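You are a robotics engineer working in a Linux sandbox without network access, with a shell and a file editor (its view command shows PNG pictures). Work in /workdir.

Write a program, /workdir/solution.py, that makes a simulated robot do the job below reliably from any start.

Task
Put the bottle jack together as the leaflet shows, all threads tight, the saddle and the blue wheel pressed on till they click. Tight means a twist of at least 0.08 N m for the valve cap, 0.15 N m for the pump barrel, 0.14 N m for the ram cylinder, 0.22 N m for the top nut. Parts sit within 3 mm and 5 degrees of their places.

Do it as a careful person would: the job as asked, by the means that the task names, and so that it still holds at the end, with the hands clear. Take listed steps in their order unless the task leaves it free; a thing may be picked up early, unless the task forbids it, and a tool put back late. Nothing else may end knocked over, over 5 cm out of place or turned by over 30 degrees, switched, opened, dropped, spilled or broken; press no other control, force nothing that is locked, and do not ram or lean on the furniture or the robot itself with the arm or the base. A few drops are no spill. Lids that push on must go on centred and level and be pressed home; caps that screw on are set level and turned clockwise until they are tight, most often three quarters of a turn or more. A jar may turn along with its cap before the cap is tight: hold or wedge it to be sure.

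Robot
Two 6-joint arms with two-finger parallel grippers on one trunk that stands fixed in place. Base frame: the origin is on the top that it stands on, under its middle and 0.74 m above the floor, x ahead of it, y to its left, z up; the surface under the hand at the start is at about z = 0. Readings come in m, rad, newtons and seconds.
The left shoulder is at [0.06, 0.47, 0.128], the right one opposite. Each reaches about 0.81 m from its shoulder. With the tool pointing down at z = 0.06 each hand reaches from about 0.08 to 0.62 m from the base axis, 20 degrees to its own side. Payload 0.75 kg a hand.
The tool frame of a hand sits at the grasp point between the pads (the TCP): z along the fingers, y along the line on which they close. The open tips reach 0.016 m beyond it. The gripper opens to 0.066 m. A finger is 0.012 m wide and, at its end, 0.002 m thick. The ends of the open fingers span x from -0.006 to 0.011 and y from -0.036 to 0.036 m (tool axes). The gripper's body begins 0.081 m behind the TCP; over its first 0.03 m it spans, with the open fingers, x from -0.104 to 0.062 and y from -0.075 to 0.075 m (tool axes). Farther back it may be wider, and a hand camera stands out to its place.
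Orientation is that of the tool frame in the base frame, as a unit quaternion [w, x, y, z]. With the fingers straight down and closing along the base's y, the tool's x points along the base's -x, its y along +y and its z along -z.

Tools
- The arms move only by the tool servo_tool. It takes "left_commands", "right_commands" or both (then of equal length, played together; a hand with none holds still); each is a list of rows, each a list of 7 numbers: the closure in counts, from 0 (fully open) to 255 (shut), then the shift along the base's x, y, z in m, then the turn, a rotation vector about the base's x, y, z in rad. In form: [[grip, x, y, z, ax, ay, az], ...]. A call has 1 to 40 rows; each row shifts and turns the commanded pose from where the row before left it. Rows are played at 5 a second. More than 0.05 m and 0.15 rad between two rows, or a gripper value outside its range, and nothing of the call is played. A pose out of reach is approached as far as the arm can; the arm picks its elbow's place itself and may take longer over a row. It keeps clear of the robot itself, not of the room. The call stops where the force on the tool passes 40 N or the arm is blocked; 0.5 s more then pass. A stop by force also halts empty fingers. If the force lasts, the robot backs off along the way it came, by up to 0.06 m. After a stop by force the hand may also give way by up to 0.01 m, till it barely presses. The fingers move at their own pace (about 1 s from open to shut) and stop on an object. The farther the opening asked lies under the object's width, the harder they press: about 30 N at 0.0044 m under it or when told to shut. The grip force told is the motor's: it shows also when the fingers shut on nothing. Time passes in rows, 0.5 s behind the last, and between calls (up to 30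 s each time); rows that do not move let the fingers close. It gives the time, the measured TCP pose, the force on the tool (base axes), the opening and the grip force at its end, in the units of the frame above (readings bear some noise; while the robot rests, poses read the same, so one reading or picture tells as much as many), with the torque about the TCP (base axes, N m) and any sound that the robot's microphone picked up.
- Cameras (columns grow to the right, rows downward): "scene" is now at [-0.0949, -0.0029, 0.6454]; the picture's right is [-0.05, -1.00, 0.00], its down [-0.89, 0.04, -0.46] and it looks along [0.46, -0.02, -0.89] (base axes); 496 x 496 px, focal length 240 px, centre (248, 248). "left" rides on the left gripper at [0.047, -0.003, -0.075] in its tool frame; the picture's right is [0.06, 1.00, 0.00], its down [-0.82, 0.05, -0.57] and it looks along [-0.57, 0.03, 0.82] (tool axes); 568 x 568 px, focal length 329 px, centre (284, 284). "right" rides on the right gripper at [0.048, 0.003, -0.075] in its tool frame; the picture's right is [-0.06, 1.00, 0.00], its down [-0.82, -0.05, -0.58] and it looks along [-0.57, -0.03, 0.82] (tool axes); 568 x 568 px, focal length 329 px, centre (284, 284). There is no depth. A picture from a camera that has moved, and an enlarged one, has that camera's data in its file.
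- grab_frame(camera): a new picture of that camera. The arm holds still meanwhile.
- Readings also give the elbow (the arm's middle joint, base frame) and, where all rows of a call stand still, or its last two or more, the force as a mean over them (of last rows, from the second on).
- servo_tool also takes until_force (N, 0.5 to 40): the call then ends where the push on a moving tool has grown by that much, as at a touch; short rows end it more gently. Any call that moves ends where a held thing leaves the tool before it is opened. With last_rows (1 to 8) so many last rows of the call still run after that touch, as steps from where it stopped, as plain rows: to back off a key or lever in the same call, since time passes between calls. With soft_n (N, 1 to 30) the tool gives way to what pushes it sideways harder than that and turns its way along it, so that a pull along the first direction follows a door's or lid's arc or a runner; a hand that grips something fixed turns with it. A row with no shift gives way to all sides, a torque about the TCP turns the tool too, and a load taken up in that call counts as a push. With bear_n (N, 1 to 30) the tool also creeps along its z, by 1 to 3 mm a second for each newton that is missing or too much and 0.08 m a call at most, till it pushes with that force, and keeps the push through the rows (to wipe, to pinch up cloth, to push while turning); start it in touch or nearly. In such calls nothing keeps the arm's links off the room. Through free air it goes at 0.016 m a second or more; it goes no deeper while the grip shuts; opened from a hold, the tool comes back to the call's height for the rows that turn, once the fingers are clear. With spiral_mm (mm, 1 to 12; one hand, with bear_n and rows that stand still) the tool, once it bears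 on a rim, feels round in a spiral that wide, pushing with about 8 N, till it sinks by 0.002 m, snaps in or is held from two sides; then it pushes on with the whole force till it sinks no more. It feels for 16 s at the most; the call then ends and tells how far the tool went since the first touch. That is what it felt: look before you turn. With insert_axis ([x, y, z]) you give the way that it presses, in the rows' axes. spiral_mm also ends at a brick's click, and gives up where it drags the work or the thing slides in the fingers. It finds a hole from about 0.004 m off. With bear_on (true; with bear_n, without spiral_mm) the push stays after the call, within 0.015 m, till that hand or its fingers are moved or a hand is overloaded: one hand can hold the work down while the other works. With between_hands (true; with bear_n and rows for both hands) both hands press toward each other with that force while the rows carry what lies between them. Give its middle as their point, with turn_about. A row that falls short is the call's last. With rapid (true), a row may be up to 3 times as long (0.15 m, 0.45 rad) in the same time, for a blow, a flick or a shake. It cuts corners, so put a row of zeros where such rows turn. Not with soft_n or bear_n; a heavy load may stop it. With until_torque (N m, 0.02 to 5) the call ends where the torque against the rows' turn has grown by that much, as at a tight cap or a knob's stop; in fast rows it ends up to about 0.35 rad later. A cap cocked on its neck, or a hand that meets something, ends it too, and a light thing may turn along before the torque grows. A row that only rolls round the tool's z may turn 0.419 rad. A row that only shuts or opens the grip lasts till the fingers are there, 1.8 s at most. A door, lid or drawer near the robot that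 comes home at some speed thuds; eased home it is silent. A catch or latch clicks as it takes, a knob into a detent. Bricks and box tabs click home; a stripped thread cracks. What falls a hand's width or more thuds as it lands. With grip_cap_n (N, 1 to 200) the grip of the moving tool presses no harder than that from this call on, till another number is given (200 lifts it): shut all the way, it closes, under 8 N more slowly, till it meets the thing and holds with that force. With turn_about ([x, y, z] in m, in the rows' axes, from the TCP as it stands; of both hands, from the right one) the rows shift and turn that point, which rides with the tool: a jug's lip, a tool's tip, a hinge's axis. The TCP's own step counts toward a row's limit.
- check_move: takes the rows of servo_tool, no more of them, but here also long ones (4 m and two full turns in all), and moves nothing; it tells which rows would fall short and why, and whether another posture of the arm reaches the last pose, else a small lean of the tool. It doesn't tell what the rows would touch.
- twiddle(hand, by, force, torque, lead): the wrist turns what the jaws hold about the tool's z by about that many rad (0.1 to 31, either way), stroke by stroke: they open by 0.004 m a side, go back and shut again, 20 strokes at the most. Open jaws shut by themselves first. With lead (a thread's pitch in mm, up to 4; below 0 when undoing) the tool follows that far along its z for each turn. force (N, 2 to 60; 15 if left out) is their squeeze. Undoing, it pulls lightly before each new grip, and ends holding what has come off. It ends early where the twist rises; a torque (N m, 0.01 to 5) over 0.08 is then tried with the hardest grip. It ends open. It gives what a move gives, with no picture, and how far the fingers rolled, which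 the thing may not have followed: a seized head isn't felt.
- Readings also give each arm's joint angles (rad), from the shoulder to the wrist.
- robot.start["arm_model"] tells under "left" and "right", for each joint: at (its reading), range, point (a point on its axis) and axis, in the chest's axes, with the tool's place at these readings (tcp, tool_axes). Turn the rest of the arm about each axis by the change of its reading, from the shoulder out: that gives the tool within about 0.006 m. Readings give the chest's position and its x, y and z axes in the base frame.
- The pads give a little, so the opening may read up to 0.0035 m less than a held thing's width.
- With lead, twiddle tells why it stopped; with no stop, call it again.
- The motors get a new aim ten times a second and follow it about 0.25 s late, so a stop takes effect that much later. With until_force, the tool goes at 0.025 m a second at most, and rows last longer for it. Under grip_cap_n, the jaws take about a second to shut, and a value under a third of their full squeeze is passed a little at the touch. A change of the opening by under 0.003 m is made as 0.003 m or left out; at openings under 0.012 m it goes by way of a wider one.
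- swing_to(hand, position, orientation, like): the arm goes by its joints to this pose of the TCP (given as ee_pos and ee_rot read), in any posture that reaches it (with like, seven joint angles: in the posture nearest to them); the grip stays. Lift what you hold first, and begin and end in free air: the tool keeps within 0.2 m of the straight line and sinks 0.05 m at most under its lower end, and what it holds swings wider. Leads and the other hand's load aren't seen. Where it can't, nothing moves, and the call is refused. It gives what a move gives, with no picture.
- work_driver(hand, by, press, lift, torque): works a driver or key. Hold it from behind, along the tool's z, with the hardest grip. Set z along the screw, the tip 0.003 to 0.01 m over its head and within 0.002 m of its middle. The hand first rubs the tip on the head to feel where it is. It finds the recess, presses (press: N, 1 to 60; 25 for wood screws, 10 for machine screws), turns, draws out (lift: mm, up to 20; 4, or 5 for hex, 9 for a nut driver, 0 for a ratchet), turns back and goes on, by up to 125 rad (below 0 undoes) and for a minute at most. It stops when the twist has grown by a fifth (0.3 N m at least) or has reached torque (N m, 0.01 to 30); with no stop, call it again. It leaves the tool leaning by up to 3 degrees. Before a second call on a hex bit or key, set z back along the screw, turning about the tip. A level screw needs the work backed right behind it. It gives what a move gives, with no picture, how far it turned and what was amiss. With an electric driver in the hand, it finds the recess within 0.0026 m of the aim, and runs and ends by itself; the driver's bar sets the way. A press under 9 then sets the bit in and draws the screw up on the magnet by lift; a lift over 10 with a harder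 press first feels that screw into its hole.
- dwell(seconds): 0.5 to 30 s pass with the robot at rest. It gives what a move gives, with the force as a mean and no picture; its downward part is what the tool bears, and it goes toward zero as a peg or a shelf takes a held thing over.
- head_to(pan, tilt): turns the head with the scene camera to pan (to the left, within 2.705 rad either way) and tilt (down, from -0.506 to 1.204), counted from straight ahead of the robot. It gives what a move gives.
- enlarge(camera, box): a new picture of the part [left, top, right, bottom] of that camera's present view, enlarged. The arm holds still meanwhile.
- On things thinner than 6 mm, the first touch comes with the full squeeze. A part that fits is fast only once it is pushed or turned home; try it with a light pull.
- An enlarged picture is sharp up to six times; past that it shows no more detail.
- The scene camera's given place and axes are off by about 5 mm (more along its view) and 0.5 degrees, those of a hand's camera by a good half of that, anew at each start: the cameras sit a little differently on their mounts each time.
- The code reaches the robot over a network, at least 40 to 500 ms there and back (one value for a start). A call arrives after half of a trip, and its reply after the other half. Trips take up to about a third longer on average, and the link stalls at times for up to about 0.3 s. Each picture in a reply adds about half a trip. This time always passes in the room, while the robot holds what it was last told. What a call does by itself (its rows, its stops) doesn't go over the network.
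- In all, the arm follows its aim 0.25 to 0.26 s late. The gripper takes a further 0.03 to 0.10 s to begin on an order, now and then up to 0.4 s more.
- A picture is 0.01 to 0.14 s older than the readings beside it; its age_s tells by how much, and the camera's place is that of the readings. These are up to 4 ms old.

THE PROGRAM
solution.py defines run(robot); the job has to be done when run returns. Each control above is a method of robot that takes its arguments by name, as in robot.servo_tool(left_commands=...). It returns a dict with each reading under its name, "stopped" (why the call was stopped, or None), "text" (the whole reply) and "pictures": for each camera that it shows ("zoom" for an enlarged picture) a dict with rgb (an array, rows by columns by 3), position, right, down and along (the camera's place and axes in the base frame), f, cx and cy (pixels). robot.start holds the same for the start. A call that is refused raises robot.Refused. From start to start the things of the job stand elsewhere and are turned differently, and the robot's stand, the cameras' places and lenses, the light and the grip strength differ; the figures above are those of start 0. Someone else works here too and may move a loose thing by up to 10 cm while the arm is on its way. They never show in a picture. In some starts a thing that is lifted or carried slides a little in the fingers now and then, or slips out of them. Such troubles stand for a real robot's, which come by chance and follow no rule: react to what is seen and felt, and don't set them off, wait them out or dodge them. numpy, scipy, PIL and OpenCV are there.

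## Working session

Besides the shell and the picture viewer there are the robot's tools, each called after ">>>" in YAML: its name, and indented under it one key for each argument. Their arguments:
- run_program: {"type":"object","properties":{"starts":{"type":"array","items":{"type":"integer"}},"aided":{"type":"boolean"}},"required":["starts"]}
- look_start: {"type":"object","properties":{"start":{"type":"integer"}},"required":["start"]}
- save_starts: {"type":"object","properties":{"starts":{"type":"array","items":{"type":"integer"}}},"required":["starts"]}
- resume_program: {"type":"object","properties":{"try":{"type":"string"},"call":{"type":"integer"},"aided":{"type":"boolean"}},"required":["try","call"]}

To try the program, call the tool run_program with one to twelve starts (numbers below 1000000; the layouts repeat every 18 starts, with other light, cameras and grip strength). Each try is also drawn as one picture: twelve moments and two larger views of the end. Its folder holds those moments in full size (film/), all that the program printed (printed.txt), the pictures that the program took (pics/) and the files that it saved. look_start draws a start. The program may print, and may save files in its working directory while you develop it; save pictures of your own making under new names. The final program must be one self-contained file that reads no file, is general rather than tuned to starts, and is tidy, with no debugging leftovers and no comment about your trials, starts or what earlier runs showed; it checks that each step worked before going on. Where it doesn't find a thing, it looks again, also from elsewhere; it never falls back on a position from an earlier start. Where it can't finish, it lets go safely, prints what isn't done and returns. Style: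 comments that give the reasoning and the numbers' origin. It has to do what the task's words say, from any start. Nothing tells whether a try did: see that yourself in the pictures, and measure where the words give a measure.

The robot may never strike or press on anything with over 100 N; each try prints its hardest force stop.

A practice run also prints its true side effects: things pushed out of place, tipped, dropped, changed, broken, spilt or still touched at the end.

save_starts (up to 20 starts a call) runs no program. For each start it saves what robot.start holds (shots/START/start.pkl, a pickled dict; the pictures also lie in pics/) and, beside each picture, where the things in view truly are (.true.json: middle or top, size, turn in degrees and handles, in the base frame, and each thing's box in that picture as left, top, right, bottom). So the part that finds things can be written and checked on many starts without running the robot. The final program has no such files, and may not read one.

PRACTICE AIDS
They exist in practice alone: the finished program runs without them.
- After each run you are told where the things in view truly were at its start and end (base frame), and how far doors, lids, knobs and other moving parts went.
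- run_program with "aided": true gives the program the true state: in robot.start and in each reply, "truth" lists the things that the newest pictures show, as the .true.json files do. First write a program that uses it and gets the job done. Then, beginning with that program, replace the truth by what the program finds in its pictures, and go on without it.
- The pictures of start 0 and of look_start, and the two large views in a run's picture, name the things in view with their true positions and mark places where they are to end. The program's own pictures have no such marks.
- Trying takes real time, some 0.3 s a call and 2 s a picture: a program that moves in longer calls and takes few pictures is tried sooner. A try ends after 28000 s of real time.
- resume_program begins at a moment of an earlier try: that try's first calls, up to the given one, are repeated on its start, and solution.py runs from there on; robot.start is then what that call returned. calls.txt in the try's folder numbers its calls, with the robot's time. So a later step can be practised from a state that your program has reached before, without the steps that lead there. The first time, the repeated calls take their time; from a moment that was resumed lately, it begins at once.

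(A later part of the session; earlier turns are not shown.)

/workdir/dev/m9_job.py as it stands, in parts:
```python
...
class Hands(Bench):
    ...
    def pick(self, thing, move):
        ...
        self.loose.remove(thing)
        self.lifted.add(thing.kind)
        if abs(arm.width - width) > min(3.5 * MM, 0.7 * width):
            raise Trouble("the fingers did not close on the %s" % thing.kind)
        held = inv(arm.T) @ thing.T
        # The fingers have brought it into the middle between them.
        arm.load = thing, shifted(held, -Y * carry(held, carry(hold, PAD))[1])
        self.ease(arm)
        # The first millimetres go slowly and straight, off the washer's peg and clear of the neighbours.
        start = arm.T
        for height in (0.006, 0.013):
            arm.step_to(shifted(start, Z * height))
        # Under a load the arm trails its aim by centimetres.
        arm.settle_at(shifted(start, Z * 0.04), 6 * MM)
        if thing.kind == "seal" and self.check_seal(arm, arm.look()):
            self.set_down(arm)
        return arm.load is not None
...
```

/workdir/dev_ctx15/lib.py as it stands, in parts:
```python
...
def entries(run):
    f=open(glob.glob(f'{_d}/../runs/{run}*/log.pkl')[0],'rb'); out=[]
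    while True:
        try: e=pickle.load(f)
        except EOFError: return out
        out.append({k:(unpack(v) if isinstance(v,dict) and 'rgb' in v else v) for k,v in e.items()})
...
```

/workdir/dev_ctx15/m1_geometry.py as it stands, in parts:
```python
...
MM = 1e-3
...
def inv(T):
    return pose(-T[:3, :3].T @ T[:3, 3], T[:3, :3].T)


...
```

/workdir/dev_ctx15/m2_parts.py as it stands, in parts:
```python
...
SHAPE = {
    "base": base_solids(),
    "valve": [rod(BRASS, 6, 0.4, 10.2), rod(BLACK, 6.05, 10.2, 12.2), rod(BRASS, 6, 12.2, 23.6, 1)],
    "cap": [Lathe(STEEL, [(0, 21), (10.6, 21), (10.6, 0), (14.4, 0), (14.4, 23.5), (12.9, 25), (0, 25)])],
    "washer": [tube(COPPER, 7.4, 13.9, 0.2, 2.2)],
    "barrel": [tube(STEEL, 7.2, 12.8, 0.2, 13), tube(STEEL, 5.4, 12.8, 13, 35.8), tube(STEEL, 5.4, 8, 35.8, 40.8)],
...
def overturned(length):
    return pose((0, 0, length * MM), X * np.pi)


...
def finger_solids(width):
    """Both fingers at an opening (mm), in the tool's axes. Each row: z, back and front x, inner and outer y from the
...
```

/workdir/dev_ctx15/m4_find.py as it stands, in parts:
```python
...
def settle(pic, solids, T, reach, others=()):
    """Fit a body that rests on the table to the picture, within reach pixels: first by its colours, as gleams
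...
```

```bash
cd /workdir/dev; for s in 120 124 88 85 111 126 127 128; do echo "== $s"; grep -h RESULT ../runs/053_start$s/log.txt | sed -e 's/RESULT //' -e 's/the washer//' -e 's/\.000//g' -e 's/\.0,/,/g' -e 's/\.0\]/]/g' | cut -c1-100; done
```

```text
== 120
[184] washer ok 0 left 6.031 [([65, -0, 25], 1, 14.0)] 44 (1.5, 0.0)
[213] washer TROUBLE 1  does not go in [([66, 0, 30], 15, 15.0)]
[257] washer TROUBLE 0  slipped out of the fingers [([-212, 179, 1], 0, -172.0)]
[289] washer TROUBLE 1 the fingers did not close on  [([-205, 191, 1], 0, -168.0)]
[346] washer ok 0 left 7.047 [([65, -0, 27], 18, -14.0)] 57 (7, np.float64(0.17665944129058309))
[374] washer TROUBLE 1 the fingers did not close on  [([-121, 196, 1], 0, 167.0)]
[410] drop  slipped out of the fingers
[478] fitted washer [([65, -0, 19], 0, -46.0)]
[822] finishing barrel the base is not where it was [([66, -0, 41], 0, 76.0)]
[869] fitted barrel [([65, -1, 41], 0, 74.0)]
[901] spring ok 0 left 0.693 [([65, 0, 67], 0, -160.0)] 32 (14.5, 0.2617993877991494)
[929] spring ok 1.500 left 0.154 [([64, -0, 67], 1, -159.0)] 24 (14.5, 0.2617993877991494)
[957] spring ok 0 left 0.079 [([65, 0, 67], 1, -159.0)] 24 (14.5, 0.2617993877991494)
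[993] fitted spring [([65, -1, 67], 0, -159.0)]
[1026] lever ok 0 left -1.180 [([71, -1, 91], 1, -44.0)] 33 (52, -1.5707963267948966)
[1054] lever ok 1.500 left -1.264 [([72, -1, 91], 1, -44.0)] 23 (52, -1.5707963267948966)
== 124
[170] washer ok 0 left 4.178 [([65, -0, 24], 10, -126.0)] 39 (1.5, np.float64(-0.4293622896247656))
[199] washer TROUBLE 1  does not go in [([65, -0, 28], 30, -108.0)]
[276] washer ok 0 left -3.094 [([66, -1, 19], 0, -130.0)] 77 (7, 0.0)
[310] washer ok 1 left -2.889 [([66, -1, 19], 0, -131.0)] 29 (7, 0.0)
[382] washer ok 0 left 2.289 [([66, -1, 22], 6, -134.0)] 67 (7, np.float64(-0.1605571990284389))
[413] washer ok 1 left 0.011 [([66, -1, 20], 1, -135.0)] 27 (7, np.float64(-0.1605571990284389))
[443] dropped [([65, 1, 19], 0, -130.0)]
[447] fitted washer [([65, 1, 19], 0, -130.0)]
[784] fitted barrel [([65, -0, 41], 0, 50.0)]
[823] spring ok 0 left -1.230 [([65, 2, 67], 0, -114.0)] 39 (14.5, -0.2617993877991494)
[855] spring ok 1.500 left 1.506 [([64, 1, 70], 2, -116.0)] 28 (14.5, -0.2617993877991494)
[884] spring ok 0 left -1.786 [([65, 2, 66], 0, -117.0)] 25 (14.5, -0.2617993877991494)
[919] fitted spring [([65, 1, 66], 0, -116.0)]
[960] lever ok 0 left -1.761 [([74, 0, 92], 0, 22.0)] 41 (52, -2.0943951023931953)
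[989] lever ok 1.500 left -3.060 [([71, -1, 90], 3, 22.0)] 24 (52, -2.0943951023931953)
== 88
[149] washer ok 0 left 5.350 [([66, 0, 25], 2, 96.0)] 45 (1.5, 0.0)
[178] washer ok 1 left 6.460 [([66, 0, 26], 4, 96.0)] 25 (1.5, 0.0)
[186] washer TROUBLE 0  has swivelled in the fingers [([69, 1, 61], 3, 96.0)]
[249] washer TROUBLE 1  does not go in [([66, 0, 28], 19, 96.0)]
[313] washer TROUBLE 0  does not go in [([66, 0, 29], 19, 95.0)]
[357] washer TROUBLE 1  slipped out of the fingers [([-259, -158, 1], 0, -75.0)]
[411] dropped [([71, 1, 28], 45, 137.0)]
[436] finishing washer  is not on its seat [([70, 1, 67], 47, 135.0)]
[507] fitted washer [([65, 0, 19], 0, -62.0)]
[853] fitted barrel [([64, -1, 41], 0, -56.0)]
[891] spring ok 0 left -0.926 [([64, -1, 67], 1, 179.0)] 38 (14.5, 0.2617993877991494)
[917] spring ok 1.500 left -0.808 [([64, 0, 67], 1, 178.0)] 22 (14.5, 0.2617993877991494)
[943] spring ok 0 left -0.751 [([65, -1, 67], 0, 175.0)] 22 (14.5, 0.2617993877991494)
[978] fitted spring [([65, -1, 66], 0, 174.0)]
[1017] lever ok 0 left -1.064 [([70, -1, 91], 3, -85.0)] 39 (52, 1.5707963267948966)
[1045] lever ok 1.500 left -2.237 [([69, -0, 90], 3, -84.0)] 23 (52, 1.5707963267948966)
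== 85
[168] washer ok 0 left 6.170 [([64, -0, 26], 4, 154.0)] 47 (1.5, -0.2617993877991494)
[176] washer TROUBLE 1 the base is not where it was [([71, 1, 64], 4, 154.0)]
[241] washer ok 0 left -0.438 [([65, -1, 19], 0, -56.0)] 65 (7, 0.0)
[276] washer ok 1 left -0.488 [([65, -0, 20], 1, -56.0)] 31 (7, 0.0)
[345] washer ok 0 left 0.253 [([65, -0, 20], 1, -58.0)] 64 (7, 0.0)
[378] washer ok 1 left 0.550 [([66, -1, 20], 1, -58.0)] 28 (7, 0.0)
[410] dropped [([65, 1, 19], 0, -58.0)]
[414] fitted washer [([65, 1, 19], 0, -58.0)]
[487] finishing barrel the barrel does not go in [([58, -0, 50], 164, -5.0)]
[549] finishing barrel the fingers did not close on the barrel [([127, -19, 21], 0, 80.0)]
[859] fitted barrel [([66, 0, 41], 0, 89.0)]
[906] spring ok 0 left -0.738 [([64, -0, 67], 1, -40.0)] 47 (14.5, 0.0)
[932] spring ok 1.500 left 1.767 [([63, 0, 70], 2, -42.0)] 22 (14.5, 0.0)
[958] spring ok 0 left -1.652 [([65, -1, 67], 2, -42.0)] 22 (14.5, 0.0)
[991] fitted spring [([64, -0, 66], 0, -43.0)]
[1060] lever ok 0 left -1.721 [([73, -1, 92], 0, -60.0)] 69 (52, -1.5707963267948966)
[1089] lever ok 1.500 left -2.263 [([70, -0, 91], 1, -59.0)] 24 (52, -1.5707963267948966)
== 111
[93] washer ok 0 left 3.848 [([66, 0, 23], 0, 9.0)] 38 (1.5, 0.0)
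[124] washer ok 1 left 4.920 [([66, 0, 23], 3, 9.0)] 27 (1.5, 0.0)
[153] washer ok 0 left 4.428 [([65, 0, 23], 15, 6.0)] 25 (1.5, 0.0)
[183] washer ok 1 left 5.644 [([65, 0, 23], 8, 5.0)] 26 (1.5, 0.0)
[249] washer ok 0 left -0.630 [([65, -1, 19], 0, 2.0)] 62 (7, 0.0)
[280] washer ok 1 left -1.024 [([65, 0, 19], 0, 2.0)] 26 (7, 0.0)
[311] dropped [([64, 1, 28], 30, -1.0)]
[335] finishing washer  had to be pushed out of its corner [([57, 8, 28], 40, 90.0)]
[403] finishing washer  is not to be seen []
[428] finishing washer  is not on its seat [([57, 8, 28], 40, 90.0)]
[496] finishing washer  is not to be seen []
[553] finishing washer  is not to be seen []
[592] lever ok 0 left -3.638 [([70, 1, 90], 3, -90.0)] 39 (52, -1.3089969389957472)
[621] lever ok 1.500 left -1.897 [([69, 1, 90], 3, -90.0)] 24 (52, -1.3089969389957472)
== 126
[142] washer ok 0 left 5.829 [([64, 0, 25], 0, -28.0)] 43 (1.5, -0.2617993877991494)
[168] washer ok 1 left 5.801 [([66, -0, 25], 0, -28.0)] 23 (1.5, -0.2617993877991494)
[198] washer ok 0 left 6.254 [([64, 0, 25], 3, -29.0)] 26 (1.5, -0.2617993877991494)
[228] washer ok 1 left 6.299 [([66, -0, 25], 5, -29.0)] 26 (1.5, -0.2617993877991494)
[271] washer TROUBLE 0  slipped out of the fingers [([63, -363, 1], 0, -20.0)]
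[331] washer ok 1 left -0.146 [([66, -0, 20], 1, -60.0)] 60 (7, 0.0)
[359] dropped [([64, 1, 28], 41, -57.0)]
[383] finishing washer  had to be pushed out of its corner [([64, 2, 28], 43, -49.0)]
[424] finishing washer  had to be pushed out of its corner [([64, 2, 28], 42, -45.0)]
[467] finishing washer  had to be pushed out of its corner [([64, 4, 28], 46, -37.0)]
[513] finishing washer  had to be pushed out of its corner [([64, 3, 28], 42, -33.0)]
[581] finishing washer  is not to be seen []
[621] lever ok 0 left -2.727 [([71, -0, 92], 1, 173.0)] 40 (52, 1.5707963267948966)
[655] lever ok 1.500 left -2.456 [([73, 1, 91], 2, 174.0)] 29 (52, 1.5707963267948966)
== 127
[99] washer ok 0 left 5.900 [([65, -1, 25], 2, -154.0)] 44 (1.5, -0.2617993877991494)
[125] washer ok 1 left 6.094 [([66, -0, 25], 0, -155.0)] 23 (1.5, -0.2617993877991494)
[154] washer ok 0 left 6.388 [([65, -1, 25], 1, -155.0)] 26 (1.5, -0.2617993877991494)
[183] washer ok 1 left 6.518 [([65, 0, 25], 1, -155.0)] 25 (1.5, -0.2617993877991494)
[260] washer ok 0 left -0.426 [([65, 0, 19], 0, -172.0)] 74 (7, 0.0)
[295] washer ok 1 left 0.058 [([64, 0, 19], 1, -172.0)] 30 (7, 0.0)
[322] dropped [([69, 3, 28], 45, -163.0)]
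[344] finishing washer  is not on its seat [([71, 3, 67], 46, -168.0)]
[356] finishing washer  slipped out of the fingers [([414, -186, 1], 0, 14.0)]
[394] finishing washer  slipped out of the fingers [([86, -28, 19], 0, -76.0)]
[430] finishing washer  had to be pushed out of its corner [([75, -55, 14], 90, 48.0)]
[482] finishing washer  is not where it was [([75, -55, 14], 90, 48.0)]
[521] lever ok 0 left -5.043 [([73, 0, 89], 4, 93.0)] 39 (52, -1.5707963267948966)
[549] lever ok 1.500 left -2.823 [([70, -1, 92], 1, 94.0)] 23 (52, np.float64(-1.6610152302533647))
== 128
[192] washer ok 0 left 4.707 [([66, 1, 24], 1, -170.0)] 41 (1.5, 0.0)
[224] washer ok 1 left 4.930 [([66, 1, 24], 3, -170.0)] 28 (1.5, 0.0)
[254] washer ok 0 left 5.738 [([66, 1, 24], 3, -170.0)] 26 (1.5, 0.0)
[288] washer ok 1 left 5.621 [([66, -1, 24], 9, -170.0)] 30 (1.5, 0.0)
[328] washer TROUBLE 0 the fingers did not close on  [([-21, 348, 1], 0, 10.0)]
[389] washer ok 1 left 0.337 [([66, -1, 19], 1, -155.0)] 61 (7, 0.0)
[418] dropped [([69, 0, 28], 44, -143.0)]
[435] finishing washer  is not on its seat [([68, 2, 73], 32, -134.0)]
[475] finishing washer  slipped out of the fingers [([272, -357, 1], 0, 75.0)]
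[508] finishing washer the fingers did not close on  [([270, -357, 1], 0, 75.0)]
[539] finishing washer the fingers did not close on  [([281, -362, 1], 0, 75.0)]
[573] finishing washer the fingers did not close on  [([282, -360, 1], 0, 76.0)]
[606] lever ok 0 left -2.580 [([71, 1, 91], 2, -18.0)] 33 (52, 1.8325957145940461)
[633] lever ok 1.500 left -0.920 [([73, 1, 91], 2, -19.0)] 22 (52, 1.8325957145940461)
```

```bash
cd /workdir/dev; for s in 120 128 126 88 124 85 111 127; do echo "== $s"; awk '/plan washer.*station=7/{f=1; print "P " $1, $4, $5, $7, $8, $(NF-3)} f&&/refind|at hold|gripped|landed|RESULT/{print} /RESULT/{f=0}' ../runs/053_start$s/log.txt | sed -e 's/RESULT //' -e 's/the washer//' -e 's/  */ /g' | cut -c1-78 | tr '\n' '|' | sed 's/|P /\nP /g' ; echo; done
```

```text
== 120
P [242] 0.991 left [0, 0] lean=0.0,|[246] refind washer 0.909 [0.79 0.8 0. ] 8.494|[252] at hold [-0.36 -0.3 -0.52 -1.54 -1.87 6.75]|[254] gripped 26.200 [-1.5 -0.73 1.4 -0.06 -7.32 9.17]|[257] washer TROUBLE 0.000 slipped out of the fingers [([-212.0, 179.0, 1.0], 
P [277] 1.004 left [0, 0] lean=0.0,|[280] refind washer 0.925 [ 0.44 -0.51 0. ] 4.078|[286] at hold [ 0.42 0.26 0.58 -3.58 1.77 -1.59]|[288] gripped 0.000 [ -2.27 0.01 -0.08 -4.11 -11.07 1.19]|[289] washer TROUBLE 1.000 the fingers did not close on [([-205.0, 191.0, 1.0]
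P [309] 1.009 left [0, 0] lean=0.0,|[312] refind washer 0.918 [-0.35 0.02 0. ] -5.233|[315] at hold [ 0.59 -0.39 0.26 1.91 2.32 2.56]|[317] gripped 26.500 [-0.8 -1.61 2.68 2.38 -2.18 2.25]|[346] washer ok 0.000 left 7.047 [([65.0, -0.0, 27.0], 18, -14.0)] 57 (7, np.f
P [362] 0.999 left [0, 0] lean=0.0,|[365] refind washer 0.919 [ 0.97 -0.31 0. ] 6.420|[371] at hold [ 0.33 0.1 -0.16 2.94 2.04 -0.15]|[373] gripped 0.000 [ -3.2 -0.16 0.42 4.53 -15.84 2.09]|[374] washer TROUBLE 1.000 the fingers did not close on [([-121.0, 196.0, 1.0]
P [395] 1.000 left [0, 0] lean=0.0,|[398] refind washer 0.922 [ 0.48 -0.34 0. ] 5.864|[406] at hold [-0.17 0.29 -0.04 0.64 -2.37 0.26]|[408] gripped 26.200 [ -0.28 0.41 1.3 -2.23 -10.06 -4.48]|[410] drop slipped out of the fingers
P [430] 1.015 left [0, 0] lean=0.0,|[433] refind washer 0.919 [ 0.24 -0.52 0. ] 3.427|[439] at hold [-0.51 0.12 -0.43 0.25 -1.53 -6.41]|[441] gripped 26.200 [-1.02 -0.82 2.17 2.19 -1.8 -2.62]|[478] fitted washer [([65.0, -0.0, 19.0], 0, -46.0)]|
== 128
P [316] 0.994 left [0, 0] lean=0.0,|[319] refind washer 0.913 [0.71 0.71 0. ] -5.520|[325] at hold [-0.51 -0. -0.01 1.31 -5.49 -1.9 ]|[327] gripped 0.000 [ -2.82 0.35 0.88 -2.28 -12.89 -1.96]|[328] washer TROUBLE 0.000 the fingers did not close on [([-21.0, 348.0, 1.0],
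P [347] 0.997 left [0, 0] lean=0.0,|[350] refind washer 0.918 [ 0.08 -0.09 0. ] -4.801|[355] at hold [-0.31 -0.02 0.16 -0.06 0.37 -3.18]|[357] gripped 26.900 [-0.59 -1.63 1.72 1.67 -6.58 -1.39]|[389] washer ok 1.000 left 0.337 [([66.0, -1.0, 19.0], 1, -155.0)] 61 (7, 0.0)
P [460] 1.015 right [0, 0] lean=0.0,|[464] refind washer 0.945 [0.29 0.21 0. ] 0.008|[471] at hold [-0.82 -0.83 -0.57 0.73 -2.58 1.01]|[473] gripped 26.100 [-1.42 -0.91 1.11 1.51 -8.55 -0.88]|[475] finishing washer slipped out of the fingers [([272.0, -357.0, 1.0], 0, 7
P [495] 1.029 right [0, 0] lean=0.0,|[498] refind washer 0.940 [0.05 0.15 0. ] 0.458|[505] at hold [ 0.41 -0.07 -0.07 -2.11 1.42 -3.08]|[507] gripped 0.000 [-0.61 0.39 0.22 -2.66 -2.53 -3.06]|[508] finishing washer the fingers did not close on [([270.0, -357.0, 1.0], 0,
P [528] 1.031 right [0, 0] lean=0.0,|[531] refind washer 0.950 [ 0.17 -0.07 0. ] -0.744|[536] at hold [-0.12 0.34 0.43 -0.81 2.19 -1.53]|[538] gripped 0.000 [-2.59 0.01 0.4 4.73 -6.35 -4.11]|[539] finishing washer the fingers did not close on [([281.0, -362.0, 1.0], 0,
P [559] 1.043 right [0, 0] lean=0.0,|[562] refind washer 0.941 [-0.11 0.42 -0. ] 4.719|[570] at hold [ 0.28 -0.17 0.7 2.25 -0.07 -0.74]|[572] gripped 0.000 [-1.15 1.4 0.76 -6.89 -7.31 1.23]|[573] finishing washer the fingers did not close on [([282.0, -360.0, 1.0], 0,|
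== 126
P [256] 0.909 left [0, 0] lean=0.0,|[259] refind washer 0.911 [-1.04 0.83 0. ] -4.596|[266] at hold [ 0.31 0.34 0.02 -0.04 2.87 1.24]|[268] gripped 26.000 [-0.37 -0.39 0.93 -0.36 0.82 -0.65]|[271] washer TROUBLE 0.000 slipped out of the fingers [([63.0, -363.0, 1.0], 0
P [290] 0.921 left [0, 0] lean=0.0,|[293] refind washer 0.929 [ 0.23 -0.25 0. ] -0.022|[298] at hold [ 0.11 0.37 -0.63 2.5 2.86 4.72]|[300] gripped 26.000 [-1.47 -1.23 1.48 1.02 -3.6 -7.12]|[331] washer ok 1.000 left -0.146 [([66.0, -0.0, 20.0], 1, -60.0)] 60 (7, 0.0)|
== 88
P [210] 1.304 left [0, 0] lean=0.0,|[213] refind washer 0.911 [1.64 0.19 0. ] -4.877|[217] at hold [-0.29 0.28 -0.16 0.19 0.49 5.92]|[219] gripped 26.400 [-2.54 1.87 1.42 -4.14 -8.56 3.54]|[249] washer TROUBLE 1.000 does not go in [([66.0, 0.0, 28.0], 19, 96.0)]
P [276] 1.704 left [0, 0] lean=0.0,|[279] refind washer 0.914 [1.2 0.63 0. ] 2.244|[283] at hold [-0.43 0.28 0.44 -0.62 -2.21 1.85]|[285] gripped 26.200 [-2.63 2.9 1.31 -3.27 -9.78 -7.85]|[313] washer TROUBLE 0.000 does not go in [([66.0, 0.0, 29.0], 19, 95.0)]
P [341] 2.104 left [0, 0] lean=0.0,|[344] refind washer 0.917 [-0.1 4.25 0. ] 0.255|[352] at hold [-0.67 0.42 -0.18 -0.09 -4.28 -1.3 ]|[354] gripped 26.200 [ -2.1 0.27 0.13 -0.26 -11.36 6.09]|[357] washer TROUBLE 1.000 slipped out of the fingers [([-259.0, -158.0, 1.0],
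P [376] 2.117 left [0, 0] lean=0.0,|[379] refind washer 0.923 [-0.28 0.21 0. ] 0.000|[383] at hold [ 0.44 -0.35 -0.49 -0.6 -0.72 -0.3 ]|[385] gripped 26.200 [ 0.86 1.15 1.36 0.43 4.89 -0.11]|[411] dropped [([71.0, 1.0, 28.0], 45, 137.0)]
P [462] 0.502 right [0, 0] lean=0.0,|[466] refind washer 0.925 [-0.94 -2.42 0. ] 0.012|[469] at hold [ 0.03 -0.16 -0.53 0.04 -1.54 3.66]|[471] gripped 26.700 [-0.84 -2.96 2.65 0.23 -1.78 3.95]|[507] fitted washer [([65.0, 0.0, 19.0], 0, -62.0)]|
== 124
P [229] 0.603 left [0, 0] lean=0.0,|[232] refind washer 0.902 [-4.47 2.33 0. ] -5.774|[239] at hold [-0.25 -0.43 -0.06 1.04 0.08 2.81]|[241] gripped 26.100 [ -2.41 -0.12 1.15 0.75 -10.66 2.31]|[276] washer ok 0.000 left -3.094 [([66.0, -1.0, 19.0], 0, -130.0)] 77 (7, 0.0
P [339] 1.003 left [0, 0] lean=0.0,|[342] refind washer 0.900 [-1.85 0.37 0. ] 6.986|[346] at hold [-0.41 -0.06 -0.56 0.55 2.63 1.35]|[348] gripped 26.400 [-0.62 -0.63 1.94 1.64 -8.12 1.89]|[382] washer ok 0.000 left 2.289 [([66.0, -1.0, 22.0], 6, -134.0)] 67 (7, np.f|
== 85
P [200] 2.240 left [0, 0] lean=0.0,|[203] refind washer 0.952 [-2.25 1.24 0. ] 0.000|[208] at hold [ 0.54 -0.48 -0.03 1.14 1.74 -0.72]|[210] gripped 26.300 [-1.89 -0.78 1.16 0.73 -8.49 -0.49]|[241] washer ok 0.000 left -0.438 [([65.0, -1.0, 19.0], 0, -56.0)] 65 (7, 0.0)
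P [305] 2.640 left [0, 0] lean=0.0,|[308] refind washer 0.956 [-0.88 -0.11 0. ] -0.001|[312] at hold [-0.45 0.11 -0.43 -1.31 0.17 -7.03]|[314] gripped 26.200 [-1.61 -1.94 1.37 0.29 -2.45 -6.83]|[345] washer ok 0.000 left 0.253 [([65.0, -0.0, 20.0], 1, -58.0)] 64 (7, 0.0)|
== 111
P [211] 0.999 left [0, 0] lean=0.0,|[214] refind washer 0.932 [ 0.13 -2.04 0. ] 1.504|[218] at hold [ 0.24 -0.21 0.63 -2.86 4.33 4.19]|[220] gripped 26.400 [-1.44 1.68 1.43 -1.97 -1.28 -0.19]|[249] washer ok 0.000 left -0.630 [([65.0, -1.0, 19.0], 0, 2.0)] 62 (7, 0.0)|
== 127
P [212] 0.891 left [0, 0] lean=0.0,|[216] refind washer 0.945 [0.45 0.57 0. ] 0.000|[223] at hold [-0.93 -0.16 0.09 -0.03 -4.78 -2.71]|[225] gripped 26.300 [-1.86 -0.3 1.08 -0.61 -9.22 -2.44]|[260] washer ok 0.000 left -0.426 [([65.0, 0.0, 19.0], 0, -172.0)] 74 (7, 0.0)
P [376] 0.903 left [0, 0] lean=0.0,|[379] refind washer 0.936 [ 0.13 -0.48 0. ] 0.529|[387] at hold [-0.58 0.73 -0.44 -3.93 -4.22 0.2 ]|[389] gripped 26.100 [-2.29 -0.25 1.78 -4.81 -8.46 -3.32]|[394] finishing washer slipped out of the fingers [([86.0, -28.0, 19.0], 0, -7
P [474] 1.405 right [0, 0] lean=0.0,|[478] refind washer 0.198 [ 5.68 -1.97 0. ] -0.000|[481] refind washer 0.365 [ -9.01 -21.92 0. ] 0.000|[482] finishing washer is not where it was [([75.0, -55.0, 14.0], 90, 48.0)]|
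```

```bash
cd /workdir/dev; grep -E "^\[(17[0-6]|41[5-9]|4[2-8][0-9])\]" ../runs/053_start85/log.txt | grep -v -E "advance|stock|travel" | sed 's/  */ /g; s/np.float64//g; s/array//g' | cut -c1-170; echo; grep -E "^\[(8[01][0-9]|82[0-2])\]" ../runs/053_start120/log.txt | sed 's/  */ /g' | cut -c1-170
```

```text
[175] load washer True 26.300 ((0.36), ([ 0.06, 0.06, 0.29, 0.01, 0.1 , -0. ])) ((0.47), ([-0.56, 0.06, 1.04, -0.02, 0.72, 0.01]))
[175] base 0.299 [ 0.1 -0.07 -0.22 -0.01 0.13 -0.21]
[176] RESULT washer TROUBLE 1.000 the base is not where it was [([71.0, 1.0, 64.0], 4, 154.0)]
[419] other way 0.912
[419] refind barrel 0.901 [ 2.27 -5.25 0. ] -0.156
[426] at hold [-0.25 -0.67 0.01 1.81 -1.47 0.08]
[427] gripped 24.300 [ 0.49 0.16 -0.05 -2.47 0.63 -0.27]
[433] load barrel False 24.300 ((0.16), ([ 0.53, -0.22, 0.25, 0.09, -0.04, 0.09])) ((0.31), ([-0.16, -0.56, 2.53, 0.71, 0.12, 0.71]))
[436] put left 2.0 side [-1.14 1.65 0. ] tilt [-0.12 0.22 -0.21] F [ 0.87 -0.61 4.44] w 24.3 
[438] let go [157.55 -28.22 41.87] [1.44 2.1 1.14]
[441] plan barrel 1.106 left tilts [0, 0] to [338.15 68.13 20.3 ] cam [-1. 0.] hold Hold(station=32, lean=0.0, aside=0, cant=0, rise=0)
[445] refind barrel 0.822 [ 1.13 -2. -0. ] 0.058
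[455] at hold [ 0.68 0.13 1.23 -1.35 5.27 1.18]
[456] gripped 25.100 [-0.09 0.23 -0.07 -2.59 3.67 1.09]
[462] load barrel False 25.100 ((0.12), ([-0.51, 0.27, -0.13, -0.16, -0.05, -0. ])) ((0.3), ([ 1.18, 1.01, -4.75, -0.47, -0.24, -0. ]))
[462] base 0.650 [-0.3 0.53 -0.19 0.01 0.02 0.2 ]
[471] load barrel False 25.100 ((0.3), ([ 0.13, -0.01, -0.17, 0.05, 0.01, -0. ])) ((0.3), ([ 0.23, -0.01, -0.34, 0.14, 0.03, 0. ]))
[471] base 0.591 [ 0.06 -0.19 -0.23 -0.04 0.08 -0.04]
[476] trim left 14.4 side [1.52 0.11 0. ] tilt [-0.05 -0.36 -0.06] F [-0.4 2.1 3.9] w 25.1 
[477] trim left 14.4 side [1.52 0.11 0. ] tilt [-0.05 -0.36 -0.06] F [-0.6 2.5 1.3] w 25.1 
[478] trim left 14.5 side [1.07 1.21 0. ] tilt [-0.14 -0.06 -0.38] F [1.1 0.6 1.3] w 25.1 
[479] trim left 14.5 side [1.07 1.21 0. ] tilt [-0.14 -0.06 -0.38] F [ 0.6 -0.5 1.7] w 25.1 
[482] bear left 14.0 side [0.87 0.56 0. ] tilt [ 0. -0.26 0.19] F [ 2.75 -2.08 5.67] w 25.1 
[483] spiral left 10.9 side [-0.06 2.26 0. ] tilt [ 0.06 -0.43 -0.45] F [0.68 0.44 8.94] w 25.2 the left tool went since the first touch: [-0.0011, 0.0019, -0.0032]
[484] bear left 10.9 side [-1.06 3.87 0. ] tilt [ 0.12 -0.06 0.21] F [ 2.59 -2.39 5.22] w 25.1 
[485] spiral left 6.0 side [-3.11 6.59 0. ] tilt [-0.02 -0.12 -0.42] F [ 1.15 -0.5 8.97] w 24.9 the left tool went since the first touch: [-0.0021, 0.0029, -0.0049]
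[486] bear left 5.9 side [-3.37 6.84 0. ] tilt [ 0.03 -0.01 -0.32] F [ 2.75 -0.95 5.14] w 24.9 
[487] RESULT finishing barrel the barrel does not go in [([58.0, -0.0, 50.0], 164, -5.0)]

[804] stroke 18.709 twist 0.000 -0.002 off [0.01 0.82 0.29] [-0.67 0.12 0.22] sq [3.9 6.18] [ 2.2 -4.4 1.1] 24.100 stopped in row 8 (le 0
[808] stroke 18.945 twist 0.029 0.149 off [0.63 0.69 0.04] [-0.11 -0.17 -0.1 ] sq [3.9 6.18] [ 1.5 -3.4 1.1] 24.100 stopped in row 9 (le 0
[809] let go [244.76 -42.35 62.18] [ 1.57 -3.67 0.82]
[814] base 0.234 [-1.59 -0.68 -1.49 -0. 0.19 2.23]
[818] base 0.328 [-3.11 4.01 -3.41 0.2 -0.1 0.01]
[821] base 0.244 [-2.07 1.86 1.06 0.15 0.01 -0.44]
[822] RESULT finishing barrel the base is not where it was [([66.0, -0.0, 41.0], 0, 76.0)]
[822] let go [252.73 -36.44 147.14] [-2.21 -4.68 -0.56]
```

```bash
cd /workdir/dev; export OMP_NUM_THREADS=1; python3 v.py 053_start85 175b,419r,445r 430
```

```text
(no output)
```

View /tmp/a.png

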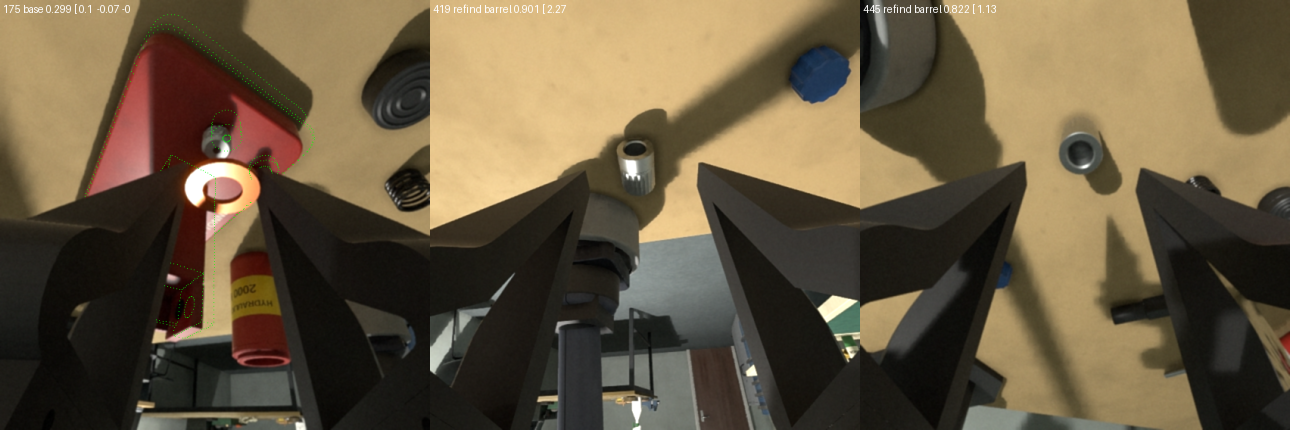

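```bash
cd /workdir/dev; sed -n 1,330p m7_bench.py
```

```text
# ---------------------------------------------------------------- the bench and what is on it

class Thing:
    def __init__(self, kind, T):
        self.kind, self.T = kind, T
        self.fitted = []   # the solids of the parts that have been put on it
        self.either_way = kind in EITHER_WAY
        self.doubtful = False   # whether it may have fallen, and has not been seen from close up since

    @property
    def solids(self):
        return SHAPE[self.kind] + self.fitted

    @property
    def body(self):
        return self.solids, self.T

    @property
    def centre(self):
        return carry(self.T, middle(SHAPE[self.kind]))

    def overlaps(self, other):
        points = carry(inv(other.T) @ self.T, np.vstack([skin_of(self.kind), middle(SHAPE[self.kind])]))
        return min(solid.gaps(points).min() for solid in SHAPE[other.kind]) < -1.5 * MM


@functools.lru_cache(None)
def skin_of(kind):
    return np.vstack([solid.skin(8 * MM) for solid in SHAPE[kind]])


def seen_by(pic, bodies):
    return [(solids, inv(pic.T) @ T) for solids, T in bodies]


def heavy(arm):
    return arm.load is not None and arm.load[0].kind in HEAVY


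def upright(T):
    """The pose on the table that is nearest to T."""
    return pose([*T[:2, 3], 0], Z * yaw_of(T))


# Where a hand waits: outside the scene camera's view of the table.
PARKED = {side: joints_for(T, pose((0.25, T[1, 3], 0.28), DOWN)) for side, T in SHOULDER.items()}
# How far these are apt to be off, as the task gives it: the six joints, the camera's place and turn,
# and the shoulder's place and tilt.
ARM_DOUBT = np.array([2 * DEG] * 6 + [2.5 * MM] * 3 + [0.35 * DEG] * 3 + [2.5 * MM] * 3 + [0.45 * DEG] * 2)


def with_errors(arm, errors):
    """The joints' offsets, the camera's mount and the shoulder's pose for such a list of errors."""
    return errors[:6], nudged(arm.told_mount, errors[6:12]), nudged(SHOULDER[arm.side], [*errors[12:], 0])


def camera_at(arm, read, errors):
    offsets, mount, shoulder = with_errors(arm, errors)
    return tool_at(shoulder, read + offsets) @ mount


class Bench:
    """What is known of the table, and the ways to look at it and to move over it."""

    def __init__(self, robot):
        self.robot = robot
        self.arms = {side: Arm(robot, side) for side in SHOULDER}
        self.base = Thing("base", None)
        self.loose = []
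        self.fixtures = []
        self.to_fit = list(STEPS)
        self.placed = False              # whether the first of those parts has been left on its seat
        self.scene_error = np.zeros(3)   # by how much the scene camera misplaces things
        self.last_seen = None            # where the part was that went missing last
        self.refuted = []                # the things that were not there when a hand came for them
        self.lifted = set()              # the kinds of the parts that the hands have lifted

    def other(self, arm):
        return next(other for other in self.arms.values() if other is not arm)

    def bodies(self, without=()):
        return [thing.body for thing in [self.base, *self.loose, *self.fixtures] if thing.T is not None and thing not in without]

    def robot_bodies(self):
        return [(STAND, np.eye(4))] + [body for arm in self.arms.values() for body in arm_bodies(arm)]

    def missing(self):
        """The kinds of the parts that are still to be fitted and are not known to be anywhere."""
        wanted = collections.Counter(seat.kind for seat in self.to_fit[self.placed:])
        wanted.subtract(thing.kind for thing in self.loose + [arm.load[0] for arm in self.arms.values() if arm.load])
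        return list(wanted.elements())

    def room(self, arm, without=()):
        bodies = self.bodies(without) + arm_bodies(self.other(arm))
        # The head makes out the ram by its top alone, and can't before the leaflet or the wall.
        if "ram" in self.missing():
            bodies.append(([box(FINGER, -130, 300, -700, 700, 0, 140)], self.fixtures[0].T))
        return Room(arm, bodies)

    def travel(self, arm, q, margin=0.025):
        """Bring an arm through free air to these joint angles; the less room there is, the slower.
        A heavy part would swivel between the fingers if the hand were to tilt on the way."""
        load = carry(arm.load[1], skin_of(arm.load[0].kind)) if arm.load else None
        room = self.room(arm)
        for steady in (True, False)[not heavy(arm):]:
            for share, speed in ((1, 0.03), (0.5, 0.02), (0.25, 0.012)):
                way = room.way(arm.q, q, arm.width, load, margin * share, steady)
                if way is not None:
                    log("travel", arm.side, steady, share, len(way)) if share < 1 or heavy(arm) else None
                    arm.jolted |= heavy(arm) and not steady
                    return arm.follow(way, speed)
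        raise Trouble("there is no free way for the %s arm" % arm.side)

    @staticmethod
    def parked(arm):
        return np.linalg.norm((arm.T - tool_at(arm.shoulder, PARKED[arm.side]))[:3, 3]) < 0.05

    def park(self, *arms):
        for arm in arms:
            if not self.parked(arm):
                place = tool_at(arm.shoulder, PARKED[arm.side])[:3, 3]
                turned = (arm.joints(pose(place, turn(Z * yaw) @ arm.T[:3, :3])) for yaw in np.arange(0, FULL, 0.3))
                self.travel(arm, max(turned, key=leeway) if heavy(arm) else PARKED[arm.side])

    def views_of(self, arm, aim, near, far):
        """Joint angles from which the hand looks down at a point from so far, with the line of sight."""
        chance = np.random.default_rng(1)
        for _ in range(400):
            rot = turn(np.r_[chance.normal(size=2) * 0.45, 0]) @ turn(Z * chance.uniform(-np.pi, np.pi)) @ DOWN
            # The point is to be a little above the picture's middle, where the fingers don't hide it.
            point = carry(arm.mount, unit([0, -0.3, 1]) * chance.uniform(near, far))
            q, sight = arm.joints(pose(aim - rot @ point, rot)), rot @ unit(point - arm.mount[:3, 3])
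            if leeway(q) > 0 and sight[2] < -0.6:
                yield q, sight

    def go_and_look(self, arm, aim, far, along=-Z):
        """A picture of a point by that hand, taken as nearly along a direction as can be, or None."""
        self.park(self.other(arm))
        room = self.room(arm)
        for q, _ in sorted(self.views_of(arm, aim, far, far + 0.04),
                           key=lambda view: np.linalg.norm(view[1] - along) + 0.08 * np.abs(view[0] - arm.q).sum()):
            if room.clearance(q, OPEN) > 0.025:
                self.travel(arm, q)
                return arm.look()
        return None

    def nearer_arm(self, point):
        return self.arms["left" if point[1] > 0 else "right"]

    # ------------------------------------------------------------ finding things

    def overview(self):
        """The table as the scene camera sees it: as a whole, and put together from enlarged parts."""
        shot = self.robot.grab_frame(camera="scene")["pictures"]["scene"]
        side, size = int(0.5 * shot["f"]), shot["rgb"].shape[1]
        tiles = []
        for row, columns in enumerate(([-1.5, -0.5, 0.5], [-2, -1, 0, 1])):
            top = int(shot["cy"] - 0.46 * shot["f"]) + row * side
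            for column in columns:
                left = int(np.clip(shot["cx"] + column * side, 0, size - side))
                tiles.append(self.robot.enlarge(camera="scene", box=[left, top, left + side, top + side])["pictures"]["zoom"])
        pics = Picture(shot), mosaic(tiles)
        for pic in pics:
            pic.T = shifted(pic.T, -self.scene_error)
        return pics

    def hidden(self, pic, thing):
        """The share of a thing that lies behind others, or outside the picture."""
        points = carry(inv(pic.T) @ thing.T, skin_of(thing.kind))
        far = cast(seen_by(pic, self.robot_bodies() + self.bodies(without=[thing])), unit(points))[0]
        pixels = pic.pixels(points)
        return np.mean((far < np.linalg.norm(points, axis=1)) | ~pic.inside(pixels) | ~pic.colours(pixels[None])[0].any(axis=1))

    def take_stock(self, pic, any_rest):
        """Add to the loose things those of the missing ones that the picture shows."""
        known = self.bodies() + self.robot_bodies()
        free = open_table(pic, self.bodies(without=self.fixtures[1:]) + self.robot_bodies())   # rings lie on the rack
        found = [(score, Thing(kind, T)) for kind in sorted(set(self.missing()))
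                 for score, T in sightings(pic, SHAPE[kind], MAIN_HUE.get(kind, GREY), RESTS[kind][:None if any_rest else 1],
                                           free, seen_by(pic, known))]

        def merit(sighting):
            """A part that has never been lifted will hardly rest otherwise than it was laid out."""
            score, thing = sighting
            as_laid = np.allclose(thing.T[2], RESTS[thing.kind][0][0][2], atol=0.005)
            return score + as_laid * (0.02 if thing.kind in self.lifted else 0.08)

        def enough(thing):
            """The score that a sighting needs. The ram shows so little colour that much passes for it."""
            return 0.66 + 0.1 * (thing.kind == "ram") + 0.08 * sum(
                other.kind == thing.kind and np.linalg.norm(other.centre - thing.centre) < 0.04 for other in self.refuted)

        for score, thing in sorted(found, key=merit, reverse=True):
            if (score > enough(thing) and thing.kind in self.missing() and self.hidden(pic, thing) < 0.6
                    and not any(thing.overlaps(t) or t.overlaps(thing) for t in self.loose)):
                self.loose.append(thing)
                thing.doubtful = any_rest
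                thing.score = score  # DEV
        log("stock", self.missing(), pic=pic, things=[(t.kind, t.T, getattr(t, "score", 0)) for t in self.loose], base=self.base.T)

    def inspect(self, thing):
        """Tell from close up, and a little from the side, how a thing rests. What was seen before holds if that fails."""
        arm = self.nearer_arm(thing.centre)
        pic = self.go_and_look(arm, thing.centre, 0.17, unit(unit(thing.centre - arm.shoulder[:3, 3]) - 2 * Z))
        self.loose.remove(thing)
        if pic is not None:
            self.take_stock(pic, any_rest=True)
        if thing.kind in self.missing():
            self.loose.append(thing)
        for other in self.loose:
            other.doubtful &= np.linalg.norm(other.centre - thing.centre) > 0.05

    def find_base(self, pic):
        free = open_table(pic, self.robot_bodies() + [self.fixtures[0].body])
        found = sightings(pic, self.base.solids, RED, RESTS["base"], free)
        log("base found", [round(score, 2) for score, _ in found[:3]])
        if not found or found[0][0] < 0.55:
            raise Trouble("the base is not to be seen")
        self.base.T = found[0][1]

    def survey(self):
        """Clear the view, find the leaflet, the base and the parts, and learn the arms' errors."""
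        # The hands start over everything, and the straight way to the side leads up and off the leaflet.
        for arm in self.arms.values():
            arm.line_to(tool_at(arm.shoulder, PARKED[arm.side]), speed=0.03)
        for pan, tilt in ((0, 1.05), (0.15, 1.0), (-0.15, 1.1)):
            self.robot.head_to(pan=pan, tilt=tilt)
            whole, close = self.overview()
            self.fixtures = [Thing("leaflet", find_leaflet(whole))]
            with contextlib.suppress(Trouble):
                self.find_base(close)
                break
        else:
            raise Trouble("the base is not to be seen")
        self.take_stock(close, any_rest=False)
        self.place_rack()
        seen = self.base.T
        self.calibrate()
        # The hands now know the base's place better than the head's camera does. More than
        # that camera can be off by means that the base has been moved meanwhile.
        if np.linalg.norm((seen - self.base.T)[:3, 3]) < 0.02:
            self.scene_error = (seen - self.base.T)[:3, 3]
        for thing in self.loose + self.fixtures:
            thing.T = shifted(thing.T, -self.scene_error)
        self.search(any_rest=False)

    def still_there(self, pic, thing):
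        """Whether the picture shows a thing at its place, give or take the camera's error, or can't tell."""
        others = seen_by(pic, self.robot_bodies() + self.bodies(without=[thing]))
        reach = 0.015 * pic.f / np.linalg.norm(thing.centre - pic.T[:3, 3])
        return self.hidden(pic, thing) > 0.4 or settle(pic, thing.solids, thing.T, reach, others)[0] > 0.6

    def refresh(self):
        """Look the table over again with the head, for whatever has been moved or has fallen."""
        self.park(*self.arms.values())
        pic = self.overview()[1]
        base_stays = self.still_there(pic, self.base)
        gone = [thing for thing in self.loose if not self.still_there(pic, thing)]
        log("refresh", base_stays, [thing.kind for thing in gone])
        self.loose = [thing for thing in self.loose if thing not in gone]
        if not base_stays:
            self.find_base(pic)
        self.take_stock(pic, any_rest=True)

    def search(self, any_rest):
        """Look over the table with the hands for what is missing, nearest to where it was last."""
        spots = [np.array([x, y, 0]) for y in (0.37, 0.13, -0.13, -0.37) for x in (0.48, 0.3, 0.12)]
        if self.last_seen is not None:
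            spots.sort(key=lambda spot: np.linalg.norm(spot - self.last_seen))
        for spot in spots:
            pic = self.go_and_look(self.nearer_arm(spot), spot, 0.3) if self.missing() else None
            if pic is not None:
                self.take_stock(pic, any_rest)
        self.place_rack()

    def place_rack(self):
        """The rack has the table's colour, so its pose is taken from the three rings on it."""
        rings = [thing for thing in self.loose if thing.kind in ("seal", "washer") and thing.T[2, 3] > 0.01]
        for count in (3, 2) if len(self.fixtures) == 1 else ():
            trials = []
            for spots, some in itertools.product(itertools.permutations(RACK, count), itertools.combinations(rings, count)):
                if all(ring.kind == kind for ring, (kind, _) in zip(some, spots)):
                    model, seen = np.array([at for _, at in spots]) * MM, np.array([ring.centre for ring in some])
                    (x, y, _), (u, v, _) = (model - model.mean(axis=0)).T, (seen - seen.mean(axis=0)).T
                    T = pose(seen.mean(axis=0) * [1, 1, 0], Z * np.arctan2(x @ v - y @ u, x @ u + y @ v)) @ pose(-model.mean(axis=0))
                    trials.append((np.abs(carry(T, model) - seen)[:, :2].max(), T))
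            miss, T = min(trials, key=lambda trial: trial[0], default=(np.inf, None))
            if miss < 0.01:
                return self.fixtures.append(Thing("rack", T))

    # ------------------------------------------------------------ the base, and the arms' errors

    def base_in(self, pic, arm):
        """The base's pose in the camera's axes and how sure that is, when it may be centimetres
        and several degrees from where it is thought to be."""
        solids, best = self.base.solids, (0, None, None)
        others = seen_by(pic, self.bodies(without=[self.base])) + arm.in_view()
        for roll in (0, -5 * DEG, 5 * DEG):
            T = inv(pic.T) @ self.base.T
            sight = unit(carry(T, middle(solids)))
            T = pose(rot=sight * roll) @ T
            T = pose(rot=swing(sight, pic.rays(best_shift(pic, solids, T, 0.25 * pic.f, others)[1]))) @ T
            for reach in (20, 10, 5):
                T, share, info = fit(pic, solids, T, [0.015] * 3 + [0.1] * 3, others, reach)
            if share > best[0]:
                best = share, T, info
            if share > 0.6:
                break
        return best

    def measure_base(self):
        """Take the base's place anew from a look by the nearer hand."""
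        arm = self.nearer_arm(self.base.centre)
        pic = self.go_and_look(arm, self.base.centre, 0.25)
        share, seen, _ = self.base_in(pic, arm) if pic else (0, None, None)
        log("measure base", share, share and step_between(self.base.T, pic.T @ seen) * ([1e3] * 3 + [1 / DEG] * 3))
        if share > 0.4:
            self.base.T = upright(pic.T @ seen)

    def telling_views(self, arm, count):
        """Joint angles from which the base is seen so as to tell the most about the arm's errors."""
        room, offers = self.room(arm), []
        for far in (0.27, 0.34):
            for q, _ in self.views_of(arm, carry(self.base.T, [0, 0, 0.03]), far - 0.08, far) if len(offers) < 2 * count else ():
                if room.clearance(q, OPEN, enough=0.05) > 0.045:
                    camera = camera_at(arm, q, 0 * ARM_DOUBT)
                    J = np.array([step_between(camera, camera_at(arm, q, 1e-4 * e)) / 1e-4 for e in np.eye(len(ARM_DOUBT))])
                    J = np.c_[J.T, step_map(inv(self.base.T) @ camera)[:, [0, 1, 5]]]
```

```bash
cd /workdir/runs; for f in 04[3-9]*/log.txt 05*/log.txt; do awk -v f=$f '/other way/{o=$4; getline; printf "%s %s %.2f %.2f\n", substr(f,1,12), $3, $4, o}' $f; done | awk '{d=$3-$4; if (d<0) d=-d; n[$2]++; if (d<0.06) print} END{for(k in n) print k, n[k]}' | tr '\n' ';'
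```

```text
043_start55/ barrel 0.85 0.83;043_start60/ barrel 0.82 0.77;043_start60/ lever 0.86 0.80;043_start63/ barrel 0.85 0.81;044_start79/ barrel 0.93 0.88;045_start100 lever 0.82 0.82;045_start101 lever 0.87 0.81;045_start101 lever 0.67 0.66;045_start91/ barrel 0.94 0.94;045_start91/ lever 0.79 0.76;045_start94/ ram 0.37 0.37;045_start94/ ram 0.41 0.38;045_start94/ ram 0.38 0.39;045_start94/ ram 0.40 0.37;045_start97/ barrel 0.93 0.92;045_start97/ barrel 0.95 0.93;050_start108 barrel 0.71 0.67;050_start111 barrel 0.81 0.77;050_start117 barrel 0.89 0.84;050_start120 barrel 0.69 0.69;050_start120 barrel 0.86 0.86;050_start122 lever 0.65 0.65;050_start122 lever 0.85 0.85;050_start124 barrel 0.91 0.86;053_start85/ barrel 0.90 0.91;barrel 68;ram 4;lever 60;
```

```bash
cd /workdir/dev; export OMP_NUM_THREADS=1; grep -n "def spun" -A6 m4_find.py; grep -n "def settle" -A22 m4_find.py; cat > /tmp/t.py <<'F'
from lib import *
out=[]
for run in sorted(glob.glob('../runs/05[03]_start*')):
    run=os.path.basename(run)
    for e in entries(run):
        if e['text'].startswith('refind barrel') and abs(e['T'][2,2])>0.5:
            pic=e['pic']; oth=[(finger_solids(round(e['width']/MM)),inv(e['mount']))]
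            a=settle(pic,SHAPE['barrel'],e['T'],6,oth)[0]; b=settle(pic,SHAPE['barrel'],e['T']@overturned(41),6,oth)[0]
            out.append('%s@%d %+d %.2f %.2f'%(run[9:],e['call'],round(e['T'][2,2]),a,b))
print('; '.join(out))
F
python3 - < /tmp/t.py
```

```text
122:def spun(solids, T, angle):
123-    """The pose of a body that is turned on the spot."""
124-    centre = carry(T, middle(solids))
125-    return pose(centre, Z * angle) @ pose(-centre) @ T
126-
127-
128-def settle(pic, solids, T, reach, others=()):
128:def settle(pic, solids, T, reach, others=()):
129-    """Fit a body that rests on the table to the picture, within reach pixels: first by its colours, as gleams
130-    and shadows have edges too. Gives a score of up to 1, and the pose, in which it rests as it did."""
131-    # A tall body's top shifts by more pixels than its middle does, so the first match may overshoot.
132-    for reach in (reach, 0.4 * reach, 0.15 * reach)[:3 if reach > 8 else 1]:
133-        score, T = match(pic, solids, T, reach, others)
134-    half = np.abs(carry(pose(rot=T[:3, :3]), np.vstack([s.points for s in solids]) - middle(solids))[:, :2]).max()
135-    for step in (0.003 / half, -0.003 / half, 0.0015 / half, -0.0015 / half) if abs(T[2, 2]) < 0.5 or half > 0.04 else ():
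136-        for _ in range(5):
137-            trial = match(pic, solids, spun(solids, T, step), 4, others)
138-            if trial[0] <= score:
139-                break
140-            score, T = trial
141-    centre = carry(T, middle(solids))
142-    frame, found = pose(centre), inv(pic.T) @ T
143-    for reach in (max(6, 2.5 * MM * pic.f / np.linalg.norm(centre - pic.T[:3, 3])), 4):
144-        found, share, _ = fit(pic, solids, found, [3 * MM, 3 * MM, 0.3 * MM, 0.002, 0.002, 0.1], others, reach,
145-                              inv(pic.T) @ T, inv(T) @ frame)
146-    colour = Stencil(pic, solids, found, others).scores(hues(pic), 0)[0, 0]
147-    moved = pic.T @ found @ inv(T) @ frame
148-    level = pose([*moved[:2, 3], centre[2]], Z * yaw_of(moved)) @ inv(frame) @ T
149-    return (colour + min(share / 0.75, 1)) / 2, level
150-
108@457 +1 0.87 0.63; 110@513 +1 0.85 0.65; 111@438 +1 0.87 0.69; 112@507 +1 0.79 0.63; 113@454 +1 0.77 0.62; 116@435 +1 0.84 0.67; 117@532 +1 0.83 0.62; 120@846 +1 0.77 0.68; 121@518 +1 0.83 0.67; 122@448 +1 0.83 0.59; 123@550 +1 0.79 0.61; 124@448 +1 0.77 0.58; 120@534 +1 0.78 0.63; 124@503 +1 0.81 0.64; 85@445 +1 0.82 0.86; 85@580 +1 0.78 0.59; 88@539 +1 0.81 0.62
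```

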